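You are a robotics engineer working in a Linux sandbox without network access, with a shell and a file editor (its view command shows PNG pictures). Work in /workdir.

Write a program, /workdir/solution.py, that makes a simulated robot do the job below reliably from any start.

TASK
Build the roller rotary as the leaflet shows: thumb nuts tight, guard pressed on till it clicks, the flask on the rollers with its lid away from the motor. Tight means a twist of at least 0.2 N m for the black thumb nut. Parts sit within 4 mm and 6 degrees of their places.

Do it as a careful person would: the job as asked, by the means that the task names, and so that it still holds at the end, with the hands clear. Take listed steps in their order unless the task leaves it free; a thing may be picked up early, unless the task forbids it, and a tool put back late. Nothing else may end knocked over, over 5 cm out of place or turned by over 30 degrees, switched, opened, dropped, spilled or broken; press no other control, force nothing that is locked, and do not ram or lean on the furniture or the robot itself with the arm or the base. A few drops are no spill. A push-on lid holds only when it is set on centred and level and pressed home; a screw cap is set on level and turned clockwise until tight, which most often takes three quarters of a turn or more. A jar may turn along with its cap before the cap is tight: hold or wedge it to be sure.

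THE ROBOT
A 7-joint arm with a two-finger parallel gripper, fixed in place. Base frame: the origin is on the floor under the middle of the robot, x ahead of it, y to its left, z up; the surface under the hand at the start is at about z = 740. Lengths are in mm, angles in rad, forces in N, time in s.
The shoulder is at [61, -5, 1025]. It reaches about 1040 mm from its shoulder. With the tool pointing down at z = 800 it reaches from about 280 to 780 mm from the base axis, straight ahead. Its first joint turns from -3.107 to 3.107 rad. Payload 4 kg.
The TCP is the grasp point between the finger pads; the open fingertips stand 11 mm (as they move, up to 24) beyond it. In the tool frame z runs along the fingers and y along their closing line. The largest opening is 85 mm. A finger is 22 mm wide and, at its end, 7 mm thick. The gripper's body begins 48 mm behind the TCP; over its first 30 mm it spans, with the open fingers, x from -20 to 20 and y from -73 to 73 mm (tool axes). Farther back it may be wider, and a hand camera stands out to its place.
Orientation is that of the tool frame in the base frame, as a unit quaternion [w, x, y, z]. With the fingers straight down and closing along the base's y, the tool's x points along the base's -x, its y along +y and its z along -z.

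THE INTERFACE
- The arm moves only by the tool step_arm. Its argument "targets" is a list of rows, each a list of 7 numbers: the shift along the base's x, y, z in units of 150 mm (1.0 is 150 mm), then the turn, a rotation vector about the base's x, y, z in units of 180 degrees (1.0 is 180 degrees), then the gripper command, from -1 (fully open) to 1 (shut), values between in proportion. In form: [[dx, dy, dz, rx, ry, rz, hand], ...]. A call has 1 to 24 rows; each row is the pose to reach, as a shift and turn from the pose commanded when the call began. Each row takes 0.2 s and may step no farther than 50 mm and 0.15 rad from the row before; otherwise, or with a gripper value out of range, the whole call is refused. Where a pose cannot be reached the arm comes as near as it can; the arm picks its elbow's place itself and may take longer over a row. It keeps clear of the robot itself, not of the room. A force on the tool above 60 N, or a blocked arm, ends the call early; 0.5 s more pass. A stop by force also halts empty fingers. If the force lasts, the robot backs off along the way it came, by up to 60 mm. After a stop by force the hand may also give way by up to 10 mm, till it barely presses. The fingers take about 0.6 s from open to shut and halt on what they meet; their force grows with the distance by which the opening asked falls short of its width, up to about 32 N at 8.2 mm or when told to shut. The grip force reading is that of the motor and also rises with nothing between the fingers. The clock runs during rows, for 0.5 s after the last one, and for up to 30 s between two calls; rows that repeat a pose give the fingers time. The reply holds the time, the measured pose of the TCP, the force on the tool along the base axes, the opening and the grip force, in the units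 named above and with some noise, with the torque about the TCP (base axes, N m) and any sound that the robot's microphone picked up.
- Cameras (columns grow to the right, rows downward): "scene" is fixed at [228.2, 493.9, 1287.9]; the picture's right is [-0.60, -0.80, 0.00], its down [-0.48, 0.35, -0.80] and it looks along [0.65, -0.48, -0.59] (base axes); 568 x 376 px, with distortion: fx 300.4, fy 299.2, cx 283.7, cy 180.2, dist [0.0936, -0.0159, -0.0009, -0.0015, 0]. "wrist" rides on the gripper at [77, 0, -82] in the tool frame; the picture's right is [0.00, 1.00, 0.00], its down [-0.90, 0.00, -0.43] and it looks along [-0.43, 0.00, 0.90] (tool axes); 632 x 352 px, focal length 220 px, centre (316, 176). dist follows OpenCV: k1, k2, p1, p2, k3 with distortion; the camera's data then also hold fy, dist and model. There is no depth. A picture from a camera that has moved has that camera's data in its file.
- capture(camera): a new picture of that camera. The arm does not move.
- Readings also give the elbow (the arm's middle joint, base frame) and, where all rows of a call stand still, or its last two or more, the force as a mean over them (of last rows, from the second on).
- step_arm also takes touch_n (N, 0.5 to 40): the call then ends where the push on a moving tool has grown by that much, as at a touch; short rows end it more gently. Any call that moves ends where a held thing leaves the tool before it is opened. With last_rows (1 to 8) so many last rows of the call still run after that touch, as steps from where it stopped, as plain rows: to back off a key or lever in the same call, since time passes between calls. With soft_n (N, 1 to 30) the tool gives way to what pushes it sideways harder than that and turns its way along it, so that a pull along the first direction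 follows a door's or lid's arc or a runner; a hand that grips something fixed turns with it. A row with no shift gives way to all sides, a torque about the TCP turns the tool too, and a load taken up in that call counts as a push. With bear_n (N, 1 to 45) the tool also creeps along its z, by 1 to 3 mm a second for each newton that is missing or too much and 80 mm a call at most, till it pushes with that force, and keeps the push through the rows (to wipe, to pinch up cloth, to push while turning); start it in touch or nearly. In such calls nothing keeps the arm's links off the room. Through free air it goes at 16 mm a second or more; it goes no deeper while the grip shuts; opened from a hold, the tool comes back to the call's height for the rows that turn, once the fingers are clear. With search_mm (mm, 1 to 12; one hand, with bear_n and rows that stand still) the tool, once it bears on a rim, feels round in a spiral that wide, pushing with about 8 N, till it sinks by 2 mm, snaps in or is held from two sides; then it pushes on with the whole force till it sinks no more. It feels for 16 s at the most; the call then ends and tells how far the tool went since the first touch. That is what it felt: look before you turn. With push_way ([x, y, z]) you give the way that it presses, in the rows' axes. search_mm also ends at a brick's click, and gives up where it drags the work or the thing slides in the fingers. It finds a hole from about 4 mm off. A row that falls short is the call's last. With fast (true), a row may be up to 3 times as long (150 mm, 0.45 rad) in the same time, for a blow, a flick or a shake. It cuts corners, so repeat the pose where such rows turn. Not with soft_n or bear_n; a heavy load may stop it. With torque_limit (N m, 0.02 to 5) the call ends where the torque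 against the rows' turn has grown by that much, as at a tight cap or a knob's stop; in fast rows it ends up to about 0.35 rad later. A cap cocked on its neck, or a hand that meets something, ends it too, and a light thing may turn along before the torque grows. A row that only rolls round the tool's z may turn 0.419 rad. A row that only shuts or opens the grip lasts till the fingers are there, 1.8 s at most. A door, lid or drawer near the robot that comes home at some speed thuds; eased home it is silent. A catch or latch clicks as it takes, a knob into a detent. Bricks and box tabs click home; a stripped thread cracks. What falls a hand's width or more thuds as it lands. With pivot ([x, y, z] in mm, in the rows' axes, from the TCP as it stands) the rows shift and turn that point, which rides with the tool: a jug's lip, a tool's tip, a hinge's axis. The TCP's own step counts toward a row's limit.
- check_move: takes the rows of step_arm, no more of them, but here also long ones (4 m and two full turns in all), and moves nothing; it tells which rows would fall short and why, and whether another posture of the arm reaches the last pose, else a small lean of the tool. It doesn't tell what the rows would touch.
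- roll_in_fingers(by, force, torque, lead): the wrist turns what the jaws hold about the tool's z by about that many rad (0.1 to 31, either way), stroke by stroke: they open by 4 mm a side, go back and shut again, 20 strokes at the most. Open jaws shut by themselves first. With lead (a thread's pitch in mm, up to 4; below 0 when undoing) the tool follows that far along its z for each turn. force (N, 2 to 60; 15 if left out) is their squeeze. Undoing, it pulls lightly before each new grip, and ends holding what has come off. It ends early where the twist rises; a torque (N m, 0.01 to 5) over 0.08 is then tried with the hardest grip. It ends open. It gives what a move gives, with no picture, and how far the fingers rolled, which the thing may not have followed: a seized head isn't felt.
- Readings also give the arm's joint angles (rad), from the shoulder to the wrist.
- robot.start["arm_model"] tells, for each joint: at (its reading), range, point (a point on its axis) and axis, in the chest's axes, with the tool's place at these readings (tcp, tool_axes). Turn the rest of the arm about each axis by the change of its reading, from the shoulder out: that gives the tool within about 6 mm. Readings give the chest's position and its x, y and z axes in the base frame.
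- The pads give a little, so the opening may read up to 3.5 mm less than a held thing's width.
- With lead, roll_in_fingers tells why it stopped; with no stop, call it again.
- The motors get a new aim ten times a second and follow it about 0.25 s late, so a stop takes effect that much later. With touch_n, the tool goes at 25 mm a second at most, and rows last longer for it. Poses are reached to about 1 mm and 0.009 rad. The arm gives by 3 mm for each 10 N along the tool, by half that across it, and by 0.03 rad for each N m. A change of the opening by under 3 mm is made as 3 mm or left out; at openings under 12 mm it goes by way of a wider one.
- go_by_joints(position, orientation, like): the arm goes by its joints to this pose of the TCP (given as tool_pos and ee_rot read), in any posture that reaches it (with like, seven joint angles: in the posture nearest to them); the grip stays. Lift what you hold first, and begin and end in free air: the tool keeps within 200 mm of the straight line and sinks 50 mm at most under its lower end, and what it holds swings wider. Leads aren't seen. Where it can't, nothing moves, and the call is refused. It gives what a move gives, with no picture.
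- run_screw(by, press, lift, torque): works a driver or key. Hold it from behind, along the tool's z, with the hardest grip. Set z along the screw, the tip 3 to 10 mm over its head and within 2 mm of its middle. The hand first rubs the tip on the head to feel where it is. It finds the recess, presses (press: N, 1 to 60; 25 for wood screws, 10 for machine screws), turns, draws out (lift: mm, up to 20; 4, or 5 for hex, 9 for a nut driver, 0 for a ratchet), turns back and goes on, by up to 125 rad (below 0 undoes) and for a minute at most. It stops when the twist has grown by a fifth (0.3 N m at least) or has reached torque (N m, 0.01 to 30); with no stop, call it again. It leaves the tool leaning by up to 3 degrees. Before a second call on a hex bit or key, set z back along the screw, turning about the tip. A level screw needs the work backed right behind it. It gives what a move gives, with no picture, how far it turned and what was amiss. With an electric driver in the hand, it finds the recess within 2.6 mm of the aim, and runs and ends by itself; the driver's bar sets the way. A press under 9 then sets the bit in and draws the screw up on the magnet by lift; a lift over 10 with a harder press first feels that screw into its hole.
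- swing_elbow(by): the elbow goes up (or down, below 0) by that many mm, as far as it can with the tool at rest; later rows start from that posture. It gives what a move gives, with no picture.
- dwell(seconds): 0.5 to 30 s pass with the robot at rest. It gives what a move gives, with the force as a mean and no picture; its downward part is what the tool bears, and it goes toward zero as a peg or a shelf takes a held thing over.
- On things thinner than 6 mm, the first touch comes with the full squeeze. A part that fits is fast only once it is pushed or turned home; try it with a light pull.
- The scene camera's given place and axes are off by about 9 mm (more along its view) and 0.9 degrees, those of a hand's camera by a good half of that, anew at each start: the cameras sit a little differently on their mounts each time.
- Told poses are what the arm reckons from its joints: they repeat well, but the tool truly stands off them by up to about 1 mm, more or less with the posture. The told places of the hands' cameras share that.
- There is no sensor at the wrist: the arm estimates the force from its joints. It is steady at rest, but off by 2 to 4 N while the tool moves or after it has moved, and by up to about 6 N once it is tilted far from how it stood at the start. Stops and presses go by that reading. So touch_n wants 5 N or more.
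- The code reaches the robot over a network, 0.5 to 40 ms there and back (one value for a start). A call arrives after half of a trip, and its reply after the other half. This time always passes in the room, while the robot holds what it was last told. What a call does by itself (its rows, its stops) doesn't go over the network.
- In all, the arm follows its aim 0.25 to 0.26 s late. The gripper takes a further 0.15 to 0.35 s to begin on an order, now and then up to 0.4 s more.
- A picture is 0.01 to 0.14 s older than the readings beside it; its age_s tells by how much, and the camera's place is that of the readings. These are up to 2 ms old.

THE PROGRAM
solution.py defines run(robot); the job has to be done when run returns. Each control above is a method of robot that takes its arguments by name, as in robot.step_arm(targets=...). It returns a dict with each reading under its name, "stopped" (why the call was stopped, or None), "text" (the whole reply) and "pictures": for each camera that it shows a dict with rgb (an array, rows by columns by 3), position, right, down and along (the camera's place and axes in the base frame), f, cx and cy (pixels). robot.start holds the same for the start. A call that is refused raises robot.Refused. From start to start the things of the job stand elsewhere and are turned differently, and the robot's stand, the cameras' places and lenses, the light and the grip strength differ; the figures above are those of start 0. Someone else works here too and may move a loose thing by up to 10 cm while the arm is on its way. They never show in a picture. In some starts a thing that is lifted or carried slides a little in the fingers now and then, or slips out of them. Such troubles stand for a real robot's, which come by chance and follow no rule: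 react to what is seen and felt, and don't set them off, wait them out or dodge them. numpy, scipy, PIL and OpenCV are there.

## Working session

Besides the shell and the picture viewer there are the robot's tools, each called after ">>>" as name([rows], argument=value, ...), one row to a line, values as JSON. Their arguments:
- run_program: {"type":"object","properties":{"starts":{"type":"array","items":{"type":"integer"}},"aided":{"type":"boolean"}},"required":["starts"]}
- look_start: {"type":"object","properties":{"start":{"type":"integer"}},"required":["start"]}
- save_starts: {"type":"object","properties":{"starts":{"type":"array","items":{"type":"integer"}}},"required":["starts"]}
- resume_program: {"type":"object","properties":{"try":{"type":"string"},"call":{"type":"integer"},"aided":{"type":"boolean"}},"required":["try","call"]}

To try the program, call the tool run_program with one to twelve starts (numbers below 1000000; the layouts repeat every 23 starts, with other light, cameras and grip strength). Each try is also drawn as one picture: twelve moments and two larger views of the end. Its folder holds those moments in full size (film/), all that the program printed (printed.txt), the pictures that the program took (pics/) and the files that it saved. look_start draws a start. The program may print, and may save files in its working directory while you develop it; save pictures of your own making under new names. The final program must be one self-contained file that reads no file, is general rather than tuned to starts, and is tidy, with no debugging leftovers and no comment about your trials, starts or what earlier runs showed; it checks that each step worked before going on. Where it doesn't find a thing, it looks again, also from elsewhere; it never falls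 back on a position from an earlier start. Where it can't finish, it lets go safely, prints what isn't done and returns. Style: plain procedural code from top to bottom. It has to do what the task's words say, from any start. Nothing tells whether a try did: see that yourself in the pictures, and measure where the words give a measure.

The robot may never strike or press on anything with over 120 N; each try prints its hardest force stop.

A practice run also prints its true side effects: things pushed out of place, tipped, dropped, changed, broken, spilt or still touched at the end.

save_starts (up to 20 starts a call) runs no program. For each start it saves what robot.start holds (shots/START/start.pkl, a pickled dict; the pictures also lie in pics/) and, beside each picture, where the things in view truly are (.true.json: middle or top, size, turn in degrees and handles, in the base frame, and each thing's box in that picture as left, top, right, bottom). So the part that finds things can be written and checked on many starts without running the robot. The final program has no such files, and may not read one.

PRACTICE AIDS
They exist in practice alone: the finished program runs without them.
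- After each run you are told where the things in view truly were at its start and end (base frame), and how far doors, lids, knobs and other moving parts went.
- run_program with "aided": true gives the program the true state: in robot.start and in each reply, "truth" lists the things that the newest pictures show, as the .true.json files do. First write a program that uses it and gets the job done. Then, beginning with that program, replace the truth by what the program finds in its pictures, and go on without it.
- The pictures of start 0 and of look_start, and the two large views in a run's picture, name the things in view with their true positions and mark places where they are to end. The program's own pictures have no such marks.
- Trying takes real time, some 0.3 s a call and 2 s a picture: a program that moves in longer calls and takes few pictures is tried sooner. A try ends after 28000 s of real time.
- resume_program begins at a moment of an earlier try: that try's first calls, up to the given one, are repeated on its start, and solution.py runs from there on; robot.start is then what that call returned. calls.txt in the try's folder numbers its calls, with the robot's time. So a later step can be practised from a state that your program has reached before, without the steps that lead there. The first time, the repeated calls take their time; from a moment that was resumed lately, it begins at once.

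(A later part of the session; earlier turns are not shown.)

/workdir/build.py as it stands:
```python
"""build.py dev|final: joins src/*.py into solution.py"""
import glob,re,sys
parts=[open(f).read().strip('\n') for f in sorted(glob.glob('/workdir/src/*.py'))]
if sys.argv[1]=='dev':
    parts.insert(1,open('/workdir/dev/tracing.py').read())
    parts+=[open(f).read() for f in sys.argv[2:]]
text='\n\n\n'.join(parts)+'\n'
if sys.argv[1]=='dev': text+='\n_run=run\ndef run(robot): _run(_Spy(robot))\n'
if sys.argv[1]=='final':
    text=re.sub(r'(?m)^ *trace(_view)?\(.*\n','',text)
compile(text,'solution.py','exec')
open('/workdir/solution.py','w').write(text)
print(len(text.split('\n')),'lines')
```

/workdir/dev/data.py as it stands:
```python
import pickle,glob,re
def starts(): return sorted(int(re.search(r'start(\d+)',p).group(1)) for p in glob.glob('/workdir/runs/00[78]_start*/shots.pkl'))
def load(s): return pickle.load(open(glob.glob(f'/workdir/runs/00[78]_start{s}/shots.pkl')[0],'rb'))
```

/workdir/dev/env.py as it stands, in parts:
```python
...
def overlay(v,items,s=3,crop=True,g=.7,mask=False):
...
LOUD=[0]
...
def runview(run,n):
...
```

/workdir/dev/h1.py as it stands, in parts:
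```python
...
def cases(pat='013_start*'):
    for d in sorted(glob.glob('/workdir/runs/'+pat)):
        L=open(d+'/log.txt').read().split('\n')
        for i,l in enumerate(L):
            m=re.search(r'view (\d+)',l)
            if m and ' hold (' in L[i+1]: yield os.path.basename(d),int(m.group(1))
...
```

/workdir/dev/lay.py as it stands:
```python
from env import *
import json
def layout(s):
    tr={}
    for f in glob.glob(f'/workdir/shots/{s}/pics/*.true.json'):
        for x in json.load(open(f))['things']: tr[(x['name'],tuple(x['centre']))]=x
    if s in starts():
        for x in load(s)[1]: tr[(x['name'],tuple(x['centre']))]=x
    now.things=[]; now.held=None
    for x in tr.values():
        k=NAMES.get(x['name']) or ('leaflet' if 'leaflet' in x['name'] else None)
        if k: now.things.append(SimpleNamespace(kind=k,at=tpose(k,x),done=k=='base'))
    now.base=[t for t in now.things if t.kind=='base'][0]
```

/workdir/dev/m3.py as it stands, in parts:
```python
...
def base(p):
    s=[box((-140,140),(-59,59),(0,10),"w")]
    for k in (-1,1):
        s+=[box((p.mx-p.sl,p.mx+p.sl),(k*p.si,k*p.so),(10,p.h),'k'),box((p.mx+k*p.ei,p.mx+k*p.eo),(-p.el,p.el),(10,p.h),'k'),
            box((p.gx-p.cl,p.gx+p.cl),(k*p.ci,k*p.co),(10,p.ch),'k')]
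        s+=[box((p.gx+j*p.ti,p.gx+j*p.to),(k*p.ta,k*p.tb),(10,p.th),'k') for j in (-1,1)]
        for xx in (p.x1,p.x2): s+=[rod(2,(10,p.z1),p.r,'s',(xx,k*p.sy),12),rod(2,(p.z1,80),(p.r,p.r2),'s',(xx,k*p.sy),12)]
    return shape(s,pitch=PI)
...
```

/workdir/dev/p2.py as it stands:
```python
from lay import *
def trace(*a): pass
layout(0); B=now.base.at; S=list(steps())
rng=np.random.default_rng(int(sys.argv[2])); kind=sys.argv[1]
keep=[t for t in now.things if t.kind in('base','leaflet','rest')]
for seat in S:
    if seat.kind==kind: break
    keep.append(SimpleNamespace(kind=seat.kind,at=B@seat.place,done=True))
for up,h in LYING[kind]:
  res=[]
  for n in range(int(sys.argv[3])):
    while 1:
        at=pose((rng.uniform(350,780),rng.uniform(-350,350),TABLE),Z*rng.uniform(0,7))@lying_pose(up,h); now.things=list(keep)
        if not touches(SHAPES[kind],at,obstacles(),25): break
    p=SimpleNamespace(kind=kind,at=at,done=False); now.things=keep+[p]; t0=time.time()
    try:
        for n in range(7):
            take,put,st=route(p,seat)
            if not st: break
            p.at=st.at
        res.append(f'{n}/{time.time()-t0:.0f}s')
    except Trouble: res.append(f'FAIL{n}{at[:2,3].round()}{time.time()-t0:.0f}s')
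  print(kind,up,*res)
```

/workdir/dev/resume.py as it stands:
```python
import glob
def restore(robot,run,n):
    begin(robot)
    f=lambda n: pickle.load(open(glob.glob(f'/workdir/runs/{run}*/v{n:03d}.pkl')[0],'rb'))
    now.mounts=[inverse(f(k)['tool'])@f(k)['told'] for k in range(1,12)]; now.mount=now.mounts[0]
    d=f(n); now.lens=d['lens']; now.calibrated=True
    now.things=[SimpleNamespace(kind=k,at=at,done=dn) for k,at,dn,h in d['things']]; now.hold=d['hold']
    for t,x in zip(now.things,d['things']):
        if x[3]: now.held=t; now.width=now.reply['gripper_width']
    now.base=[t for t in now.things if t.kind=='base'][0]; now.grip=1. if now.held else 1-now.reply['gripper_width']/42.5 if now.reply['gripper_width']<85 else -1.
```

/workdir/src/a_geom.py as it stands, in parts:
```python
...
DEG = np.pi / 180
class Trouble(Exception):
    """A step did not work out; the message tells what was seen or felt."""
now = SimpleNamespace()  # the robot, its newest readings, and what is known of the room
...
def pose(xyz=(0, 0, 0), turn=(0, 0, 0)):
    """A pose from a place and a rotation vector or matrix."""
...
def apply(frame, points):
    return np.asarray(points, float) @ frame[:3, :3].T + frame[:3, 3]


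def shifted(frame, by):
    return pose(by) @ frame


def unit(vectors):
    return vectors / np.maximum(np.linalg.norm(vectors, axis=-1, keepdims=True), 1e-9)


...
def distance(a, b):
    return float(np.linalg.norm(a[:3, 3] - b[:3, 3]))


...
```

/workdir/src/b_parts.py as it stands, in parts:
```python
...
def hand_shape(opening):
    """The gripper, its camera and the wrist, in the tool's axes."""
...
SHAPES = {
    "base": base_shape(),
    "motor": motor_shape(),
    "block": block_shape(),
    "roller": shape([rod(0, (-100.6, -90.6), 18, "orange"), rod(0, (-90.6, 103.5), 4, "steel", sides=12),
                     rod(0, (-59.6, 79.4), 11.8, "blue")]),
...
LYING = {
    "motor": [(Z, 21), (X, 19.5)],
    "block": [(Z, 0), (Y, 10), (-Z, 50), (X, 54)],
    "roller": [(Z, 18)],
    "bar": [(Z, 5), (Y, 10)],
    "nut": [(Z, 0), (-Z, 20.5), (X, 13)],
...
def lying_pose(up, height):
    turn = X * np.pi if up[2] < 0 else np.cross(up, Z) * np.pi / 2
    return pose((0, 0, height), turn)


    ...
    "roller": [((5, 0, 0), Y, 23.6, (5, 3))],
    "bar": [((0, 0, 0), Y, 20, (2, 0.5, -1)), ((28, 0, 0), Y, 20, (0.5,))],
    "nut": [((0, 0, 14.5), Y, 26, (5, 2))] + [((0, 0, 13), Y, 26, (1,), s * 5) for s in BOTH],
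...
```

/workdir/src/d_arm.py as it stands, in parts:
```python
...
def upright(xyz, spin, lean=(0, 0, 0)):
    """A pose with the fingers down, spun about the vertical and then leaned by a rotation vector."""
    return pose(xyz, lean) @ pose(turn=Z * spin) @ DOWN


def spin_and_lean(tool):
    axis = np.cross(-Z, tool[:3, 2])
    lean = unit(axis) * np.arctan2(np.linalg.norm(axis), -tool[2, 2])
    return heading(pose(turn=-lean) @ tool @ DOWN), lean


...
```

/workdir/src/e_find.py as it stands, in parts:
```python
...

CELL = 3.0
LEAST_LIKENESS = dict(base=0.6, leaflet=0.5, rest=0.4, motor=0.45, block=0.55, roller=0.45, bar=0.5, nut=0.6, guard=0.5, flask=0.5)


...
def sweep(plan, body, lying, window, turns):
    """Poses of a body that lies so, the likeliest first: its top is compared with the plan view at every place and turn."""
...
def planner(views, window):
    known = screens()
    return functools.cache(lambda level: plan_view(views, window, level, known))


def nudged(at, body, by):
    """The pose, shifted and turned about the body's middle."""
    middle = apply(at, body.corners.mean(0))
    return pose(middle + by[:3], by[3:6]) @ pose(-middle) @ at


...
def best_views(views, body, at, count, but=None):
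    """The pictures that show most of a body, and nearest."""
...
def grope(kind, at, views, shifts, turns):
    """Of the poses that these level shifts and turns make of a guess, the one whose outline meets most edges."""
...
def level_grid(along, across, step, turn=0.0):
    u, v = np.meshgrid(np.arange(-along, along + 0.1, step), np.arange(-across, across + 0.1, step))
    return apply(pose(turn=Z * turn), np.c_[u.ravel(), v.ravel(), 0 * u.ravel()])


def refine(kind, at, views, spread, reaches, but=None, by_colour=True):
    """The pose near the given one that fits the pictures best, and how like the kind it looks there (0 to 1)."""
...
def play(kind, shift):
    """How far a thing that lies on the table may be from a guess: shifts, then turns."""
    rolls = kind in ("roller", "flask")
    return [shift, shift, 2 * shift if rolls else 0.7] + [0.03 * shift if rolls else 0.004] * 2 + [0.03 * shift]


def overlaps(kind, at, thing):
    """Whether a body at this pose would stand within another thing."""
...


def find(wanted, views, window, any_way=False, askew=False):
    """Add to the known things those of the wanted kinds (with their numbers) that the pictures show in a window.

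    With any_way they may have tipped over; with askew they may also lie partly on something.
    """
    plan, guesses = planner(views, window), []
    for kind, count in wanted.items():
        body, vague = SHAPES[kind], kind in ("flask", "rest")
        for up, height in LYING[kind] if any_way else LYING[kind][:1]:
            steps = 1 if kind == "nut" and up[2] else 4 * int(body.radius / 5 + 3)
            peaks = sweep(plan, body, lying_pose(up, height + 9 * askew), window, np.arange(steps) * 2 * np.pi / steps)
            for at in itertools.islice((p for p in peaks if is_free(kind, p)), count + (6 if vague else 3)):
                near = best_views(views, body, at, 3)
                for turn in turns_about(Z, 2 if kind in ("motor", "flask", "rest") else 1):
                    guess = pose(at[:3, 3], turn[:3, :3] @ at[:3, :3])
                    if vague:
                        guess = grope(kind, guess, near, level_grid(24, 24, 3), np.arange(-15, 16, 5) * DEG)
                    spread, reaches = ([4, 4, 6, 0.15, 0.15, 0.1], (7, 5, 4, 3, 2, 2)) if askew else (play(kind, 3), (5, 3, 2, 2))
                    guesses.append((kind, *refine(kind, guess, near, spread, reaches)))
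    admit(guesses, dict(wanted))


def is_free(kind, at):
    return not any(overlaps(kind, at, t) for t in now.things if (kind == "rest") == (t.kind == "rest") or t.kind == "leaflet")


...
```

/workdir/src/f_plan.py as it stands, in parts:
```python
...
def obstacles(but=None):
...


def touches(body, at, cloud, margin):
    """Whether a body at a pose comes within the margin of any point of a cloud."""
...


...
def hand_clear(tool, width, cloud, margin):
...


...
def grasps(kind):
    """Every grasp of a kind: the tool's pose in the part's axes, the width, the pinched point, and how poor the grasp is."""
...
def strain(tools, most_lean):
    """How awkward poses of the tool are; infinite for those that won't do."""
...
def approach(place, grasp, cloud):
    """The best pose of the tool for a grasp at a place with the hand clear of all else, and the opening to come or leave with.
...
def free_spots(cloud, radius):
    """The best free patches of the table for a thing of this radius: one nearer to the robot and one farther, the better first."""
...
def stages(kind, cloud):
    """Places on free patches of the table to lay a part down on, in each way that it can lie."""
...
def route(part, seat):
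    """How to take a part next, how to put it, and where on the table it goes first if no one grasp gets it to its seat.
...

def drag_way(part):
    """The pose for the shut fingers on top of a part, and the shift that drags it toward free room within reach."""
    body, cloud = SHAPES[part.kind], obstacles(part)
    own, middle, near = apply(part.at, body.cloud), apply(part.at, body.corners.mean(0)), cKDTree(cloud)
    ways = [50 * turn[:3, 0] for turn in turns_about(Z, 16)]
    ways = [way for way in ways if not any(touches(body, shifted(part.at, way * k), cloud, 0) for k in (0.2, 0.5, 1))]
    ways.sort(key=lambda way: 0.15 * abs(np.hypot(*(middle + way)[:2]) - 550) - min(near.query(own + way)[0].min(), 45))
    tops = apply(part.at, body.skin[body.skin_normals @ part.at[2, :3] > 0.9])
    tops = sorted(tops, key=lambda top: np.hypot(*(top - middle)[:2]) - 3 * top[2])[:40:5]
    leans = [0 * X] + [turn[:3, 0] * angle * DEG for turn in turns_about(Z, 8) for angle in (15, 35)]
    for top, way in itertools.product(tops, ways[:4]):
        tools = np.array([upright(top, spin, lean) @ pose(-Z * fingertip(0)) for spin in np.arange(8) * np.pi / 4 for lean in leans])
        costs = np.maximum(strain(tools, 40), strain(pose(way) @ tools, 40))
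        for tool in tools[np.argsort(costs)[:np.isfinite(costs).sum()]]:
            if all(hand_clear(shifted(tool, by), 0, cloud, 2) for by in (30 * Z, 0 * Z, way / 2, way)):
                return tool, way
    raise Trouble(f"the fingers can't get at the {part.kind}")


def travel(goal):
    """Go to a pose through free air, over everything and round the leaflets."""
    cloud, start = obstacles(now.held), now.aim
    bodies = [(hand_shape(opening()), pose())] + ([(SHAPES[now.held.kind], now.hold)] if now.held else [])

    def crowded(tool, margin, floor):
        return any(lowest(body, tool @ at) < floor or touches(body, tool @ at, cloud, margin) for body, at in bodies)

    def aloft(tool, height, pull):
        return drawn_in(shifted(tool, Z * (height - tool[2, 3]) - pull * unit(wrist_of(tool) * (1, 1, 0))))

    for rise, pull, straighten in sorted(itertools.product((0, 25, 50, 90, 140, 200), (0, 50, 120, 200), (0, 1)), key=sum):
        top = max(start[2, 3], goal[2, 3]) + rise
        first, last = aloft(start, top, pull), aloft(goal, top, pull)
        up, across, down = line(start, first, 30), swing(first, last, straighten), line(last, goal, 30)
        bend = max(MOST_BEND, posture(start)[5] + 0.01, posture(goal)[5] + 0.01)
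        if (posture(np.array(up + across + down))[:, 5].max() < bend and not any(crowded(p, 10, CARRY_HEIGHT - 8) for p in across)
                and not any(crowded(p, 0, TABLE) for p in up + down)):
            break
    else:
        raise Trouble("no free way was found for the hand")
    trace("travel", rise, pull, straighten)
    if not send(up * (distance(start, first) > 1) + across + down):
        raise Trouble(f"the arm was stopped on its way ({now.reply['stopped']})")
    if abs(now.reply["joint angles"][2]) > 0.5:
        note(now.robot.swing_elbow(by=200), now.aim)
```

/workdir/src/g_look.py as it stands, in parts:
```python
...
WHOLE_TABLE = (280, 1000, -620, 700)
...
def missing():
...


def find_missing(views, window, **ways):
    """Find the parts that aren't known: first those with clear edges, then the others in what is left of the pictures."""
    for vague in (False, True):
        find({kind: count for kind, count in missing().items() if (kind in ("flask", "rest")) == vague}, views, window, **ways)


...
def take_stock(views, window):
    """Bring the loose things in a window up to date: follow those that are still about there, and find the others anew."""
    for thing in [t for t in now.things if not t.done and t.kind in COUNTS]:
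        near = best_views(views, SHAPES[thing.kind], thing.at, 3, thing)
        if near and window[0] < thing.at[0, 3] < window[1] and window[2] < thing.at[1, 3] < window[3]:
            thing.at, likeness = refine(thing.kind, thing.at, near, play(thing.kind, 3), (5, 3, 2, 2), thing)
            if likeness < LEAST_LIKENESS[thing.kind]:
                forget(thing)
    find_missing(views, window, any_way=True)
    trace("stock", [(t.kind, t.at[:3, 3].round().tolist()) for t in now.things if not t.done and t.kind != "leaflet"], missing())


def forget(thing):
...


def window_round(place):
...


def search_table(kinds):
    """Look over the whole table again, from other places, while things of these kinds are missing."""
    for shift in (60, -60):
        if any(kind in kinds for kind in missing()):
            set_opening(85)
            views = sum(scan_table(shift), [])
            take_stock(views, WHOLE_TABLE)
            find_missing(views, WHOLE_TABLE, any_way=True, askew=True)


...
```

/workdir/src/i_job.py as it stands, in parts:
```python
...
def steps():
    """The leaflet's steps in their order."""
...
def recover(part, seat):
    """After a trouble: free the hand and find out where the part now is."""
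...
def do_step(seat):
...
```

View /workdir/dev/a.png

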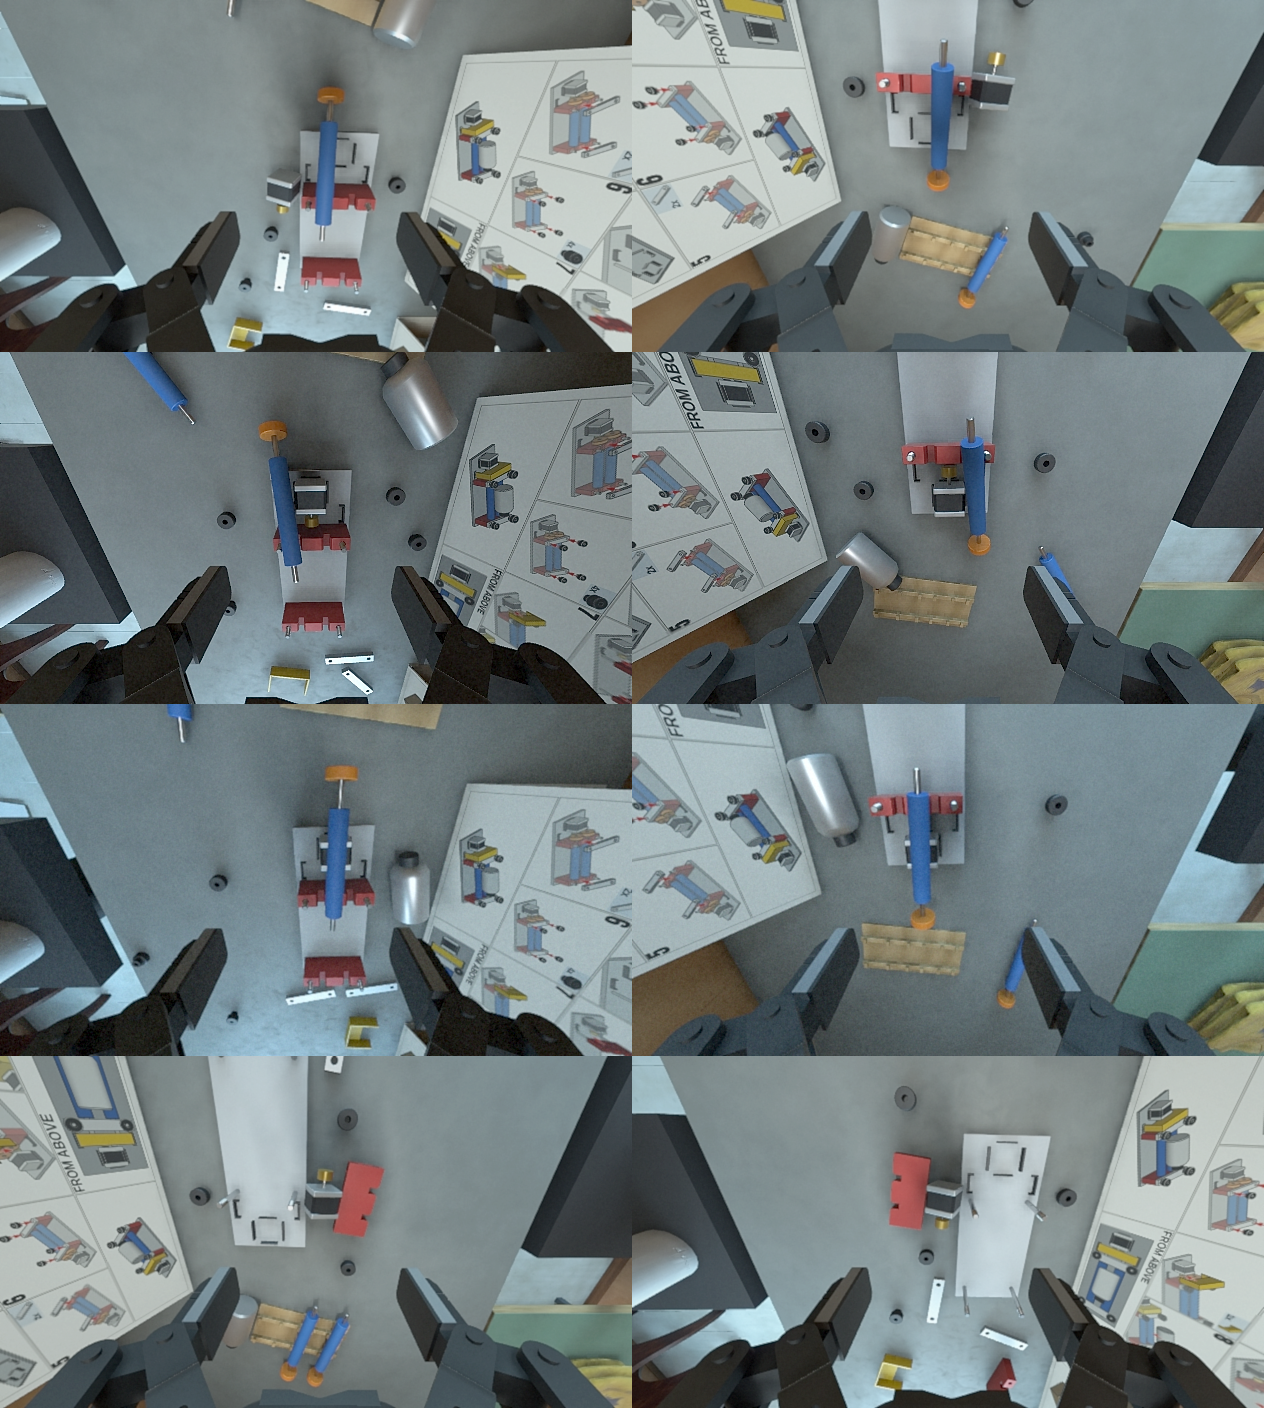

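```bash
cd /workdir && python - <<'E'
def sub(f,a,b):
    s=open(f).read(); assert s.count(a)==1,(f,a,s.count(a)); open(f,'w').write(s.replace(a,b))
sub('src/e_find.py','any_way=False, askew=False):','any_way=False, raised=0):')
sub('src/e_find.py','with askew they may also lie partly on something.','with raised they may lie askew on something, about so far off the table.')
sub('src/e_find.py','height + 9 * askew','height + raised')
sub('src/e_find.py','''                    spread, reaches = ([4, 4, 6, 0.15, 0.15, 0.1], (7, 5, 4, 3, 2, 2)) if askew else (play(kind, 3), (5, 3, 2, 2))
                    guesses.append((kind, *refine(kind, guess, near, spread, reaches)))''',
'''                    if raised:
                        guess = refine(kind, guess, near, [8, 8, 12, 0.25, 0.25, 0.1], (12, 9, 7, 5, 4), by_colour=False)[0]
                    spread = [3, 3, 3, 0.05, 0.05, 0.05] if raised else play(kind, 3)
                    guesses.append((kind, *refine(kind, guess, near, spread, (5, 3, 2, 2))))''')
sub('src/g_look.py','''            find_missing(views, WHOLE_TABLE, any_way=True, askew=True)
''','''            for raised in (9, 30, 55):
                find_missing(views, WHOLE_TABLE, any_way=True, raised=raised)
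''')
sub('src/g_look.py','''            if likeness < LEAST_LIKENESS[thing.kind]:
                forget(thing)''','''            if likeness < LEAST_LIKENESS[thing.kind] or overlaps(thing.kind, thing.at, now.base):
                forget(thing)''')
sub('src/f_plan.py','''cloud, 0) for k in (0.2, 0.5, 1))]''','''cloud, -3) for k in (0.2, 0.5, 1))]''')
sub('src/b_parts.py','''((28, 0, 0), Y, 20, (0.5,))],''','''((28, 0, 0), Y, 20, (0.5,)), ((25, 3, 0), Z, 10, (3, 1))],''')
sub('src/b_parts.py','''"bar": [(Z, 5), (Y, 10)],''','''"bar": [(Z, 5), (Y, 10), (X, 54)],''')
E
cat > dev/q.py <<'E'
from env import *
_admit=admit
def admit(g,w):
    g=sorted(g,key=lambda x:-x[2])
    if g: print('   ',[(apply(a,SHAPES[k].corners.mean(0)*0).round().astype(int).tolist(),round(l,2),round(a[2,0],2)) for k,a,l in g[:3]])
for run,sets,kind in(('022_start164',[(103,104),range(105,115)],'roller'),('022_start170',[(65,66),range(67,77)],'roller'),('022_start173',[(78,79),range(80,90)],'roller'),('022_start161',[(16,17)],'motor')):
    for ns in sets:
        V=[runview(run,n) for n in ns]; print(run,ns,missing())
        if not missing(): forget(min([t for t in now.things if t.kind==kind],key=lambda t:distance(t.at,now.base.at)))
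        for raised in(9,30,55):
            t0=time.time(); find({kind:1},V,window_round(now.base.at[:3,3]) if len(ns)==2 else WHOLE_TABLE,True,raised)
        print('   t',time.time()-t0)
E
cd dev && python q.py; python p2.py bar 1 5
```

```text
022_start164 (103, 104) {'nut': 1}
   t 0.6226558685302734
022_start164 range(105, 115) {'roller': 1, 'nut': 1}
   t 3.2855679988861084
022_start170 (65, 66) {}
   t 0.5964715480804443
022_start170 range(67, 77) {'roller': 1}
   t 2.926114082336426
022_start173 (78, 79) {}
   t 0.7483415603637695
022_start173 range(80, 90) {'roller': 1}
   t 3.1837072372436523
022_start161 (16, 17) {}
   t 1.054349660873413
bar [0. 0. 1.] 0/0s 0/0s 0/0s 0/0s 0/0sTraceback (most recent call last):
  File "/workdir/dev/p2.py", line 18, in <module>
    take,put,st=route(p,seat)
    ^^^^^^^^^^^
TypeError: cannot unpack non-iterable NoneType object
```

```bash
cd /workdir/dev && sed -i 's/^for run,sets,kind/import env; env.admit=admit\nfor run,sets,kind/' q.py && python q.py; sed -i 's/except Trouble:/except TypeError:/' p2.py; cat > q2.py <<'E'
from lay import *
layout(0); now.things=[t for t in now.things if t.kind in('base','leaflet')]
cloud=obstacles(); G=grasps('bar')
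P=stages('bar',cloud)
def ok(p): return {g for g in np.flatnonzero(np.isfinite(p.least)) if approach(p,g,cloud)}
by={}
for p in P[:36]: by.setdefault(int(np.abs(p.at[2,:3]).argmax()),set()).update(ok(p))
for k,v in by.items(): print(k,len(v),{(tuple(G.points[g]),G.widths[g]) for g in v})
for a,b in((0,1),(0,2),(1,2)): print(a,b,len(by[a]&by[b]))
E
python q2.py
```

```text
022_start164 (103, 104) {'nut': 1}
    [([667, 23, 765], 0.21, np.float64(-0.13)), ([687, 54, 781], 0.12, np.float64(-0.1)), ([666, 113, 770], 0.11, np.float64(-0.25))]
    [([685, 79, 798], 0.13, np.float64(-0.11)), ([662, 88, 788], 0.12, np.float64(-0.0)), ([661, 104, 797], 0.11, np.float64(-0.14))]
    [([609, 154, 820], 0.31, np.float64(-0.06)), ([632, 178, 820], 0.18, np.float64(-0.05)), ([630, 147, 826], 0.18, np.float64(-0.09))]
   t 0.5405848026275635
022_start164 range(105, 115) {'roller': 1, 'nut': 1}
    [([584, 151, 773], 0.24, np.float64(0.18)), ([948, 416, 764], 0.16, np.float64(0.05)), ([615, 187, 769], 0.15, np.float64(0.05))]
    [([610, 147, 794], 0.78, np.float64(0.37)), ([608, 106, 809], 0.31, np.float64(-0.29)), ([584, 148, 781], 0.17, np.float64(0.12))]
    [([608, 114, 807], 0.35, np.float64(-0.29)), ([606, 132, 812], 0.24, np.float64(0.03)), ([608, 155, 802], 0.23, np.float64(0.1))]
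   t 2.999378204345703
022_start170 (65, 66) {}
    [([524, 109, 754], 0.25, np.float64(0.25)), ([522, 191, 784], 0.21, np.float64(0.35)), ([519, 217, 774], 0.15, np.float64(0.16))]
    [([528, 150, 796], 0.83, np.float64(0.38)), ([526, 188, 800], 0.19, np.float64(0.07)), ([529, 230, 784], 0.18, np.float64(0.09))]
    [([531, 153, 817], 0.32, np.float64(-0.01)), ([529, 92, 803], 0.17, np.float64(0.02)), ([525, 188, 802], 0.17, np.float64(0.07))]
   t 0.49722981452941895
022_start170 range(67, 77) {'roller': 1}
    [([604, 421, 740], 0.29, np.float64(-0.01)), ([527, 127, 778], 0.27, np.float64(-0.02)), ([521, 32, 746], 0.23, np.float64(0.1))]
    [([528, 150, 796], 0.81, np.float64(0.38)), ([532, 129, 797], 0.36, np.float64(-0.27)), ([522, 187, 788], 0.19, np.float64(0.2))]
    [([531, 132, 803], 0.45, np.float64(-0.35)), ([527, 148, 805], 0.3, np.float64(0.06)), ([534, 112, 805], 0.28, np.float64(-0.2))]
   t 3.2479047775268555
022_start173 (78, 79) {}
    [([693, 194, 769], 0.16, np.float64(-0.02)), ([611, 110, 775], 0.16, np.float64(0.15)), ([711, 91, 794], 0.13, np.float64(-0.0))]
    [([690, 196, 797], 0.2, np.float64(0.01)), ([614, 128, 805], 0.16, np.float64(0.02)), ([707, 92, 812], 0.15, np.float64(0.12))]
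    [([650, 187, 807], 0.8, np.float64(0.11)), ([650, 167, 809], 0.46, np.float64(-0.11)), ([628, 192, 795], 0.27, np.float64(0.0))]
   t 0.5854520797729492
022_start173 range(80, 90) {'roller': 1}
    [([693, 196, 766], 0.17, np.float64(0.02)), ([720, 117, 761], 0.16, np.float64(-0.03)), ([720, 67, 763], 0.16, np.float64(0.02))]
    [([962, 400, 783], 0.21, np.float64(0.12)), ([956, 397, 790], 0.15, np.float64(0.07)), ([690, 176, 777], 0.12, np.float64(-0.12))]
    [([651, 187, 807], 0.74, np.float64(0.11)), ([650, 167, 809], 0.48, np.float64(-0.1)), ([648, 212, 812], 0.25, np.float64(-0.08))]
   t 3.4246323108673096
022_start161 (16, 17) {}
    [([622, 7, 771], 0.79, np.float64(-0.01)), ([622, 5, 771], 0.4, np.float64(-0.11)), ([629, 214, 780], 0.22, np.float64(0.82))]
    [([622, 7, 771], 0.79, np.float64(-0.01)), ([622, 3, 771], 0.31, np.float64(-0.19)), ([624, 169, 797], 0.25, np.float64(0.12))]
    [([624, 13, 814], 0.27, np.float64(0.95)), ([624, 13, 814], 0.27, np.float64(0.95)), ([625, 22, 807], 0.22, np.float64(-0.2))]
   t 1.170957088470459
2 120 {((np.int64(28), np.int64(0), np.int64(0)), np.int64(20)), ((np.int64(0), np.int64(0), np.int64(0)), np.int64(20))}
1 100 {((np.int64(25), np.int64(3), np.int64(0)), np.int64(10))}
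0 398 {((np.int64(28), np.int64(0), np.int64(0)), np.int64(20)), ((np.int64(0), np.int64(0), np.int64(0)), np.int64(20)), ((np.int64(25), np.int64(3), np.int64(0)), np.int64(10))}
0 1 0
0 2 0
1 2 0
```

```bash
cd /workdir/dev && cat >> q2.py <<'E'
for k in (0,1,2):
  for w in (10,20): print(k,w,sorted({round(np.degrees(np.arctan2(G.tools[g][1 if w==10 else 2,2],G.tools[g][0,2]))) for g in by[k] if G.widths[g]==w}))
print(free_spots(cloud,55))
E
python q2.py | tail -7
```

```text
0 20 [-180, -175, -170, -165, -160, -155, -150, -145, -140, -135, -130, -125, -55, -50, -45, -40, -35, -30, -25, -20, -15, -10, -5, 0, 5, 10, 15, 20, 25, 30, 35, 40, 45, 50, 55, 125, 130, 135, 140, 145, 150, 155, 160, 165, 170, 175]
1 10 [-135, -130, -125, -120, -115, -110, -105, -100, -95, -90, -85, -80, -75, -70, -65, -60, -55, -50, -45, 65, 70, 75, 80, 85, 90, 95, 100, 105, 110, 115]
1 20 []
2 10 []
2 20 [-115, -110, -105, -100, -95, -90, -85, -80, -75, -70, -65, 65, 70, 75, 80, 85, 90, 95, 100, 105, 110, 115]
[[430 120]
 [460 330]]
```

```bash
cd /workdir && python dev/q2.py | grep '^0 10'; for s in 167 170; do grep -e ' drag ' -e 'admit bar' runs/022_start$s/log.txt | cut -c1-75; done; grep -A3 -m1 ' drag ' runs/022_start167/log.txt | cut -c1-150; grep -B6 -m1 ' drag ' runs/022_start167/log.txt | grep view;  grep -B12 -m1 ' drag ' runs/022_start167/log.txt | grep view
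```

```text
0 10 [-175, -170, -165, -160, -155, -150, -145, -140, -135, -130, -125, -50, -45, -40, -35, -30, -25, 25, 30, 35, 40, 45, 50, 125, 130, 135, 140, 145, 150, 155, 160, 165, 170, 175, 180]
[31|61] admit bar [ 647. -308.  745.] 0.80
[31|61] admit bar [ 731. -392.  745.] 0.65
[656|616] admit bar [ 645. -310.  745.] 0.71
[694|641] admit bar [ 598. -242.  751.] 0.75
[706|652] drag [-0.11 -0.31 -0.98] [-46.19  19.13   0.  ] F[-2, 0, 7] w0.0 
[721|664] admit bar [ 554. -236.  751.] 0.72
[734|675] drag [-0.33  0.1  -1.05] [ 35.36 -35.36   0.  ] F[-3, 1, 7] w0.0 
[761|696] drag [ 0.12  0.49 -1.33] [ 35.36 -35.36   0.  ] F[-1, 2, 7] w0.0 
[776|708] admit bar [ 609. -286.  751.] 0.97
[788|717] drag [ 0.08 -0.33 -0.73] [ -0. -50.   0.] F[-2, 3, 8] w0.0 j[-0.4
[816|737] drag [ 0.39 -0.   -1.34] [ 0. 50.  0.] F[-3, 1, 7] w0.0 j[-0.4, 1
[843|757] drag [ 0.11  0.05 -1.93] [ 19.13 -46.19   0.  ] F[-1, 0, 8] w0.0 
[871|777] drag [-0.24 -0.8  -2.41] [-19.13  46.19   0.  ] F[-2, 2, 8] w0.0 
[898|798] drag [ 0.71  0.37 -2.64] [ -0. -50.   0.] F[-1, 2, 7] w0.0 j[-0.4
[30|64] admit bar [ 673. -319.  745.] 0.82
[30|64] admit bar [ 646. -233.  745.] 0.81
[1839|1718] admit bar [ 637. -187.  750.] 0.81
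[1849|1726] drag [ 0.25  0.11 -0.3 ] [-46.19  19.13   0.  ] F[-1, -2, 6] w0
[1876|1747] drag [ 0.05  0.45 -0.24] [-50.   0.   0.] F[-2, -1, 6] w0.0 j[-
[1903|1766] drag [-0.13 -0.47 -0.21] [-35.36 -35.36   0.  ] F[-4, -1, 9] w0
[1929|1786] drag [ 0.16 -0.53 -0.24] [19.13 46.19  0.  ] F[-2, -1, 7] w0.0 
[1956|1805] drag [ 0.14 -0.13 -0.56] [-19.13 -46.19   0.  ] F[-1, 0, 8] w0.
[1972|1816] admit bar [ 524. -163.  745.] 0.86
[2011|1844] drag [-0.44  0.33 -0.25] [ -0. -50.   0.] F[-2, 0, 9] w0.0 j[-0
[2025|1855] admit bar [ 531. -148.  750.] 0.87
[2035|1863] drag [ 0.66 -0.09 -0.13] [-19.13 -46.19   0.  ] F[-2, 0, 8] w0.
[2062|1883] drag [-0.3  -0.13 -0.38] [19.13 46.19  0.  ] F[-2, 0, 8] w0.0 j
[706|652] drag [-0.11 -0.31 -0.98] [-46.19  19.13   0.  ] F[-2, 0, 7] w0.0 j[-0.3, 0.9, 0.3, 1.3, -0.3, 1.0, -0.2]  
[708|655] send 11 {} [ 1.69 -1.83  3.5 ] [-4.91 -6.62  0.  ] F[2, -2, 6] w0.0 j[-0.3, 0.8, 0.3, 1.5, -0.3, 0.8, -0.2]  
[708|655] TROUBLE the bar lay where it could not be grasped
[710|656] send 4 {} [-0.51  0.57 -0.1 ] [-0.77 -1.85  0.  ] F[-1, 0, 0] w0.0 j[-0.3, 0.7, 0.3, 1.5, -0.2, 1.0, -0.2]  
[694|640] view 105 call 376
```

```bash
cd /workdir && python - <<'E'
def sub(f,a,b):
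    s=open(f).read(); assert s.count(a)==1,(f,a,s.count(a)); open(f,'w').write(s.replace(a,b))
sub('src/b_parts.py',''', ((25, 3, 0), Z, 10, (3, 1))],''','''],''')
sub('src/b_parts.py','''(Y, 10), (X, 54)],
    "nut"''','''(Y, 10)],
    "nut"''')
s=open('src/f_plan.py').read(); a=s.index('def drag_way'); b=s.index('def travel')
s=s[:a]+'''def drag_way(part):
    """The pose for the edge of the shut fingertips on top of a part, and the shift that drags it toward free room.

    A bar is dragged crosswise, which also tips it over where it stands on its edge.
    """
    body, cloud, hand = SHAPES[part.kind], obstacles(part), hand_shape(0)
    own, middle, others = apply(part.at, body.cloud), apply(part.at, body.corners.mean(0)), cKDTree(cloud)
    ways = [50 * turn[:3, 0] for turn in turns_about(Z, 24) if part.kind != "bar" or abs(turn[:3, 0] @ part.at[:3, 0]) < 0.3]
    ways = [way for way in ways if not any(touches(body, shifted(part.at, way * k), cloud, -3) for k in (0.2, 0.5, 1))]
    ways.sort(key=lambda way: 0.15 * abs(np.hypot(*(middle + way)[:2]) - 550) - min(others.query(own + way)[0].min(), 45))
    tops = apply(part.at, body.skin[body.skin_normals @ part.at[2, :3] > 0.8])
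    tops = sorted(tops, key=lambda top: np.hypot(*(top - middle)[:2]) - 3 * top[2])[:40:5]
    for top, way in itertools.product(tops, ways[:8]):
        tools = np.array([upright(top, np.arctan2(way[1], way[0]) + spin * DEG, unit(np.cross(Z, way)) * lean * DEG)
                          for spin in range(0, 360, 90) for lean in (18, -18, 36, -36)])
        costs = np.maximum(strain(tools, 40), strain(pose(way) @ tools, 40))
        for tool in tools[np.argsort(costs)[:np.isfinite(costs).sum()]]:
            corners = apply(tool, hand.corners)
            tool = shifted(tool, top - corners[corners[:, 2] < corners[:, 2].min() + 0.1].mean(0))
            if all(hand_clear(shifted(tool, by), 0, cloud, 2) for by in (30 * Z, 0 * Z, way / 2, way)):
                return tool, way
    raise Trouble(f"the fingers can't get at the {part.kind}")


'''+s[b:]
open('src/f_plan.py','w').write(s)
s=open('src/e_find.py').read(); a=s.index('def find(wanted'); b=s.index('def is_free')
s=s[:a]+'''def guess_from(kind, peak, views, askew):
    """The poses that fit the pictures near a peak of a sweep, each with its kind and likeness."""
    near = best_views(views, SHAPES[kind], peak, 3)
    for turn in turns_about(Z, 2 if kind in ("motor", *VAGUE) else 1):
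        at = pose(peak[:3, 3], turn[:3, :3] @ peak[:3, :3])
        if kind in VAGUE:
            at = grope(kind, at, near, level_grid(24, 24, 3), np.arange(-15, 16, 5) * DEG)
        if askew:
            at = refine(kind, at, near, [8, 8, 12, 0.25, 0.25, 0.1], (12, 9, 7, 5, 4), by_colour=False)[0]
        at, likeness = refine(kind, at, near, [3, 3, 3, 0.05, 0.05, 0.05] if askew else play(kind, 3), (5, 3, 2, 2))
        yield kind, at, likeness - 0.05 * askew


def find(wanted, views, window, any_way=False, askew=False):
    """Add to the known things those of the wanted kinds (with their numbers) that the pictures show in a window.

    With any_way they may have tipped over; with askew they lie on top of something else, or lean on it.
    """
    plan, guesses = planner(views, window), []
    for (kind, count), raised in itertools.product(wanted.items(), (9, 24, 39, 55, 70) if askew else (0,)):
        body = SHAPES[kind]
        for up, height in LYING[kind] if any_way else LYING[kind][:1]:
            turns = 1 if kind == "nut" and up[2] else 4 * int(body.radius / 5 + 3)
            peaks = sweep(plan, body, lying_pose(up, height + raised), window, np.arange(turns) * 2 * np.pi / turns)
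            for peak in itertools.islice((p for p in peaks if is_free(kind, p)), count + (6 if kind in VAGUE else 3)):
                guesses += guess_from(kind, peak, views, askew)
    admit(guesses, dict(wanted))


'''+s[b:]
s=s.replace('''CELL = 3.0
''','''CELL = 3.0
VAGUE = ("flask", "rest")  # the kinds without clear edges
''')
open('src/e_find.py','w').write(s)
sub('src/g_look.py','''(kind in ("flask", "rest")) == vague''','''(kind in VAGUE) == vague''')
sub('src/g_look.py','''            for raised in (9, 30, 55):
                find_missing(views, WHOLE_TABLE, any_way=True, raised=raised)
''','''            find({kind: 1 for kind in missing() if kind in kinds}, views, WHOLE_TABLE, any_way=True, askew=True)
''')
E
cat > dev/q.py <<'E'
from env import *
LOUD[0]=1
for run,sets,kind,si in(('022_start164',[(103,104),range(105,115)],'roller',3),('022_start170',[range(67,77)],'roller',3),('022_start173',[range(80,90)],'roller',3),('022_start161',[(16,17)],'motor',0),('022_start164',[range(18,28)],'motor',0),('022_start167',[(104,105)],'bar',5)):
    for ns in sets:
        V=[runview(run,n) for n in ns]; print(run,ns,missing())
        if kind not in missing() and kind!='bar': forget(min([t for t in now.things if t.kind==kind],key=lambda t:distance(t.at,now.base.at)))
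        t0=time.time()
        if kind=='bar': take_stock(V,WHOLE_TABLE)
        else: find({kind:1},V,window_round(now.base.at[:3,3]) if len(ns)==2 else WHOLE_TABLE,True,True)
        print('   t',time.time()-t0)
        p=now.things[-1]
        if p.kind==kind:
            r=route(p,steps()[si])
            if r: print('   route',spin_and_lean(r[0].tool),r[2] is not None)
            try: tool,way=drag_way(p); print('   drag',tool[:3,3],spin_and_lean(tool),way)
            except Trouble as t: print('  ',t)
E
cd dev && python q.py | cut -c1-200
```

```text
022_start164 (103, 104) {'nut': 1}
admit roller [610. 147. 794.] 0.7915169041208291
   t 2.7164344787597656
   route (-1.6356754135655178, array([-0.21,  0.01,  0.  ])) False
   drag [604.31  80.22 858.8 ] (3.141592653589793, array([-0.31,  0.  ,  0.  ])) [ 0. 50.  0.]
022_start164 range(105, 115) {'roller': 1, 'nut': 1}
admit roller [609. 128. 801.] 0.4692216255089868
   t 11.504806756973267
   route (-1.6341148976671929, array([-0.2 ,  0.01,  0.  ])) False
   drag [604.9   42.72 878.56] (2.879793265790644, array([ 0.3 , -0.08,  0.  ])) [12.94 48.3   0.  ]
022_start170 range(67, 77) {'roller': 1}
   t 11.256658792495728
022_start173 range(80, 90) {'roller': 1}
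admit roller [651. 187. 807.] 0.6926307327805026
   t 11.69312834739685
   route (-1.5964629721642858, array([-0.02,  0.  ,  0.  ])) False
   drag [649.89 218.57 841.  ] (-2.617993877991495, array([-0.27, -0.16,  0.  ])) [-25.   43.3   0. ]
022_start161 (16, 17) {}
admit motor [622.   7. 771.] 0.7411227431597366
   t 4.893849849700928
   drag [619.99 -10.58 817.17] (2.094395102393195, array([ 0.16, -0.27,  0.  ])) [-43.3 -25.    0. ]
022_start164 range(18, 28) {'motor': 1}
   t 16.048714637756348
022_start167 (104, 105) {}
admit bar [ 598. -242.  751.] 0.741658091545105
stock [('nut', [365.0, -7.0, 741.0]), ('nut', [527.0, -266.0, 740.0]), ('nut', [336.0, -367.0, 740.0]), ('guard', [509.0, -433.0, 749.0]), ('bar', [732.0, -391.0, 746.0]), ('rest', [726.0, 272.0, 739.
   t 1.1472973823547363
   the fingers can't get at the bar
```

```bash
cd /workdir && python - <<'E'
def sub(f,a,b):
    s=open(f).read(); assert s.count(a)==1,(f,a,s.count(a)); open(f,'w').write(s.replace(a,b))
sub('src/e_find.py','''    for turn in turns_about(Z, 2 if kind in ("motor", *VAGUE) else 1):
        at = pose(peak[:3, 3], turn[:3, :3] @ peak[:3, :3])
''','''    pitches = (0, -20, 20) if askew and kind in ("roller", "bar", "block") else (0,)
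    for turn, pitch in itertools.product(turns_about(Z, 2 if kind in ("motor", *VAGUE) else 1), pitches):
        at = nudged(peak, SHAPES[kind], np.r_[0, 0, 0, np.cross(Z, peak[:3, 0]) * pitch * DEG])
        at = pose(at[:3, 3], turn[:3, :3] @ at[:3, :3])
''')
sub('src/e_find.py','(9, 24, 39, 55, 70)','(9, 30, 55)')
E
cat >> dev/q.py <<'E'
print(p.at, now.base.at[:3,3])
body,cloud=SHAPES['bar'],obstacles(p)
for turn in turns_about(Z,24):
    if abs(turn[:3, 0] @ p.at[:3, 0]) < 0.3: print(turn[:3,0],[[t.kind for t in now.things if t is not p and touches(body,shifted(p.at,50*turn[:3,0]*k),apply(t.at,SHAPES[t.kind].cloud),-3)] for k in(.2,.5,1)])
cv2.imwrite('a.png',np.hstack([overlay(V[0],[(body,p.at)],1,False),overlay(V[1],[(body,p.at)],1,False)])[...,::-1])
E
cd dev && python q.py | cut -c1-200
```

```text
022_start164 (103, 104) {'nut': 1}
admit roller [610. 147. 794.] 0.7918219734566221
   t 2.66501522064209
   route (-1.6357198346560988, array([-0.21,  0.01,  0.  ])) False
   drag [604.02  80.23 858.82] (3.141592653589793, array([-0.31,  0.  ,  0.  ])) [ 0. 50.  0.]
022_start164 range(105, 115) {'roller': 1, 'nut': 1}
admit roller [610. 147. 794.] 0.7341846869145107
   t 9.182900667190552
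   route (-1.637317359303474, array([-0.21,  0.01,  0.  ])) False
   drag [605.66  80.01 859.21] (3.141592653589793, array([-0.31,  0.  ,  0.  ])) [ 0. 50.  0.]
022_start170 range(67, 77) {'roller': 1}
admit roller [528. 150. 796.] 0.7603047384127134
   t 9.251769065856934
   route (-1.310705920585837, array([-0.14, -0.37,  0.  ])) False
   drag [537.53  83.83 861.43] (-2.8797932657906444, array([ 0.3 ,  0.08, -0.  ])) [-12.94  48.3    0.  ]
022_start173 range(80, 90) {'roller': 1}
admit roller [651. 187. 807.] 0.6926307327805026
   t 8.43540334701538
   route (-1.5964629721642858, array([-0.02,  0.  ,  0.  ])) False
   drag [649.89 218.57 841.  ] (-2.617993877991495, array([-0.27, -0.16,  0.  ])) [-25.   43.3   0. ]
022_start161 (16, 17) {}
admit motor [622.   7. 771.] 0.7391595631674543
   t 2.6341962814331055
   drag [620.01 -10.58 817.14] (2.094395102393195, array([ 0.16, -0.27,  0.  ])) [-43.3 -25.    0. ]
022_start164 range(18, 28) {'motor': 1}
   t 10.737090110778809
022_start167 (104, 105) {}
admit bar [ 598. -242.  751.] 0.741658091545105
stock [('nut', [365.0, -7.0, 741.0]), ('nut', [527.0, -266.0, 740.0]), ('nut', [336.0, -367.0, 740.0]), ('guard', [509.0, -433.0, 749.0]), ('bar', [732.0, -391.0, 746.0]), ('rest', [726.0, 272.0, 739.
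   t 1.02359938621521
   the fingers can't get at the bar
[[   0.81   -0.     -0.59  597.88]
 [  -0.59   -0.     -0.81 -242.33]
 [  -0.      1.     -0.    750.69]
 [   0.      0.      0.      1.  ]] [641.13 -55.89 740.  ]
[0.71 0.71 0.  ] [[], [], ['base', 'motor']]
[0.5  0.87 0.  ] [[], [], ['base', 'motor']]
[-0.71 -0.71  0.  ] [[], [], ['nut']]
[-0.5  -0.87  0.  ] [[], [], ['nut']]
```

View /workdir/dev/a.png

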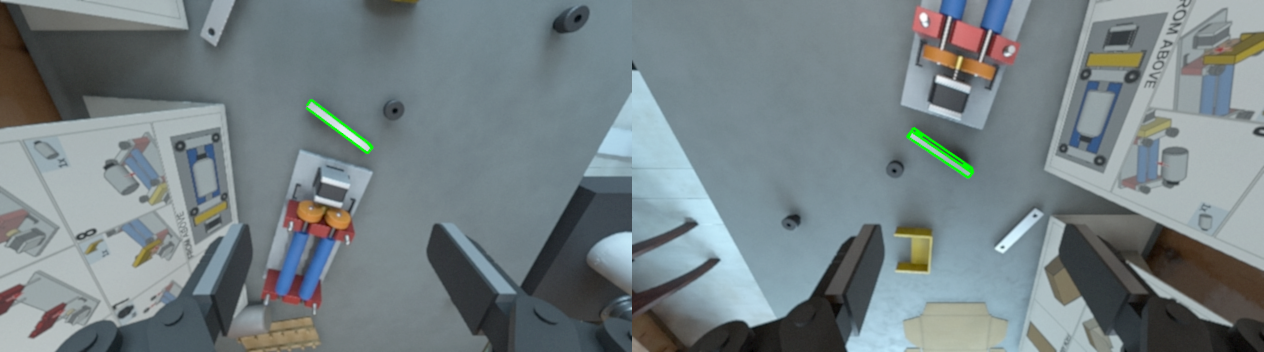

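```bash
cd /workdir && python - <<'E'
def sub(f,a,b):
    s=open(f).read(); assert s.count(a)==1,(f,a,s.count(a)); open(f,'w').write(s.replace(a,b))
sub('src/f_plan.py','''    ways = [50 * turn[:3, 0] for turn in turns_about(Z, 24) if part.kind != "bar" or abs(turn[:3, 0] @ part.at[:3, 0]) < 0.3]
    ways = [way for way in ways if not any(touches(body, shifted(part.at, way * k), cloud, -3) for k in (0.2, 0.5, 1))]
    ways.sort(key=lambda way: 0.15 * abs(np.hypot(*(middle + way)[:2]) - 550) - min(others.query(own + way)[0].min(), 45))
''','''
    def worth(way):
        lengthwise = abs(unit(way) @ part.at[:3, 0]) * (part.kind == "bar")
        return min(others.query(own + way)[0].min(), 45) - 0.15 * abs(np.hypot(*(middle + way)[:2]) - 550) - 100 * lengthwise

    ways = sorted((length * turn[:3, 0] for turn in turns_about(Z, 24) for length in (50, 25)), key=worth, reverse=True)
    ways = [way for way in ways if not any(touches(body, shifted(part.at, way * k), cloud, -3) for k in (0.3, 0.6, 1))]
''')
sub('src/f_plan.py','''ways[:8]''','''ways[:12]''')
E
cat > dev/x.py <<'E'
def run(robot):
    t=robot.start['t']; cases={'167':(105,5,'bar'),'161':(17,0,'motor'),'170':(66,3,'roller')}
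    import re
    for s,(n,si,kind) in cases.items():
        tv=float(re.search(r'\[(\d+)\|\d+\] view %d call'%n,open(f'/workdir/runs/022_start{s}/log.txt').read())[1])
        if abs(tv-t)<3: break
    restore(robot,'022_start'+s,n)
    seat=steps()[si]; seat.part=min([t for t in now.things if t.kind==kind and not t.done],key=lambda t:distance(t.at,now.base.at))
    recover(seat.part,seat); seat.part=None
    do_step(seat)
E
python build.py dev dev/resume.py dev/x.py
```

```text
1664 lines
```

>>> resume_program(try="022_start167", call=375, aided=true)

```text
start 167: the program ran to its end; ended at 763 s after 41 calls; force stops 0; side effects: none; picture: runs/023_start167/film.png
truly, at the start (base frame, mm): rotary base middle [641.0, -55.0, 780.0], turned 73.0 degrees; drive motor middle [424.0, -200.0, 761.0], turned 77.0 degrees; bearing block middle [456.0, -32.0, 765.0], turned -169.0 degrees; keeper bar middle [647.0, -308.0, 745.0], turned -69.0 degrees; bearing block middle [674.0, -491.0, 765.0], turned -174.0 degrees; keeper bar middle [732.0, -392.0, 745.0], turned 56.0 degrees; blue roller middle [623.0, 151.0, 755.0], turned 176.0 degrees; blue roller middle [478.0, 308.0, 755.0], turned 88.0 degrees; steel flask middle [788.0, 176.0, 767.0], turned 12.0 degrees; black thumb nut middle [365.0, -7.0, 750.0], turned 111.0 degrees; black thumb nut middle [385.0, 61.0, 750.0], turned -148.0 degrees; black thumb nut middle [336.0, -367.0, 750.0], turned -82.0 degrees; black thumb nut middle [527.0, -266.0, 750.0], turned 179.0 degrees; wheel guard middle [542.0, -434.0, 751.0], turned -5.0 degrees; rotary leaflet middle [862.0, -66.0, 873.0], turned -92.0 degrees
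truly, at the end (base frame, mm): rotary base middle [641.0, -55.0, 780.0], turned 73.0 degrees; drive motor middle [613.0, -148.0, 773.0], turned 73.0 degrees; bearing block middle [627.0, -100.0, 777.0], turned 163.0 degrees; keeper bar middle [627.0, -100.0, 807.0], turned -17.0 degrees; bearing block middle [676.0, 56.0, 777.0], turned -17.0 degrees; keeper bar middle [732.0, -392.0, 745.0], turned 56.0 degrees; blue roller middle [669.0, -37.0, 793.0], turned 73.0 degrees; blue roller middle [628.0, -26.0, 793.0], turned 73.0 degrees; steel flask middle [788.0, 175.0, 767.0], turned 12.0 degrees; black thumb nut middle [365.0, -7.0, 750.0], turned 111.0 degrees; black thumb nut middle [332.0, 124.0, 750.0], turned 178.0 degrees; black thumb nut middle [336.0, -367.0, 750.0], turned -82.0 degrees; black thumb nut middle [527.0, -266.0, 750.0], turned 179.0 degrees; wheel guard middle [542.0, -434.0, 751.0], turned -5.0 degrees; rotary leaflet middle [867.0, -68.0, 873.0], turned -93.0 degrees; roller rest middle [725.0, 273.0, 749.0], turned -77.0 degrees
truly, parts that move: brown gift box lid flap turns from 90 (shut) to 0 (open) degrees: 0 at the start, 0 to 0 on the way, 0 at the end; brown gift box left lid wing turns from 90 (shut) to 0 (open) degrees: 0 at the start, 0 to 0 on the way, 0 at the end; brown gift box lid turns from 90 (shut) to 0 (open) degrees: 0 at the start, 0 to 0 on the way, 0 at the end
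Trouble with a keeper bar on its studs: the bar lay where it could not be grasped.
Trouble with a keeper bar on its studs: the bar is not seen in its seat.
```

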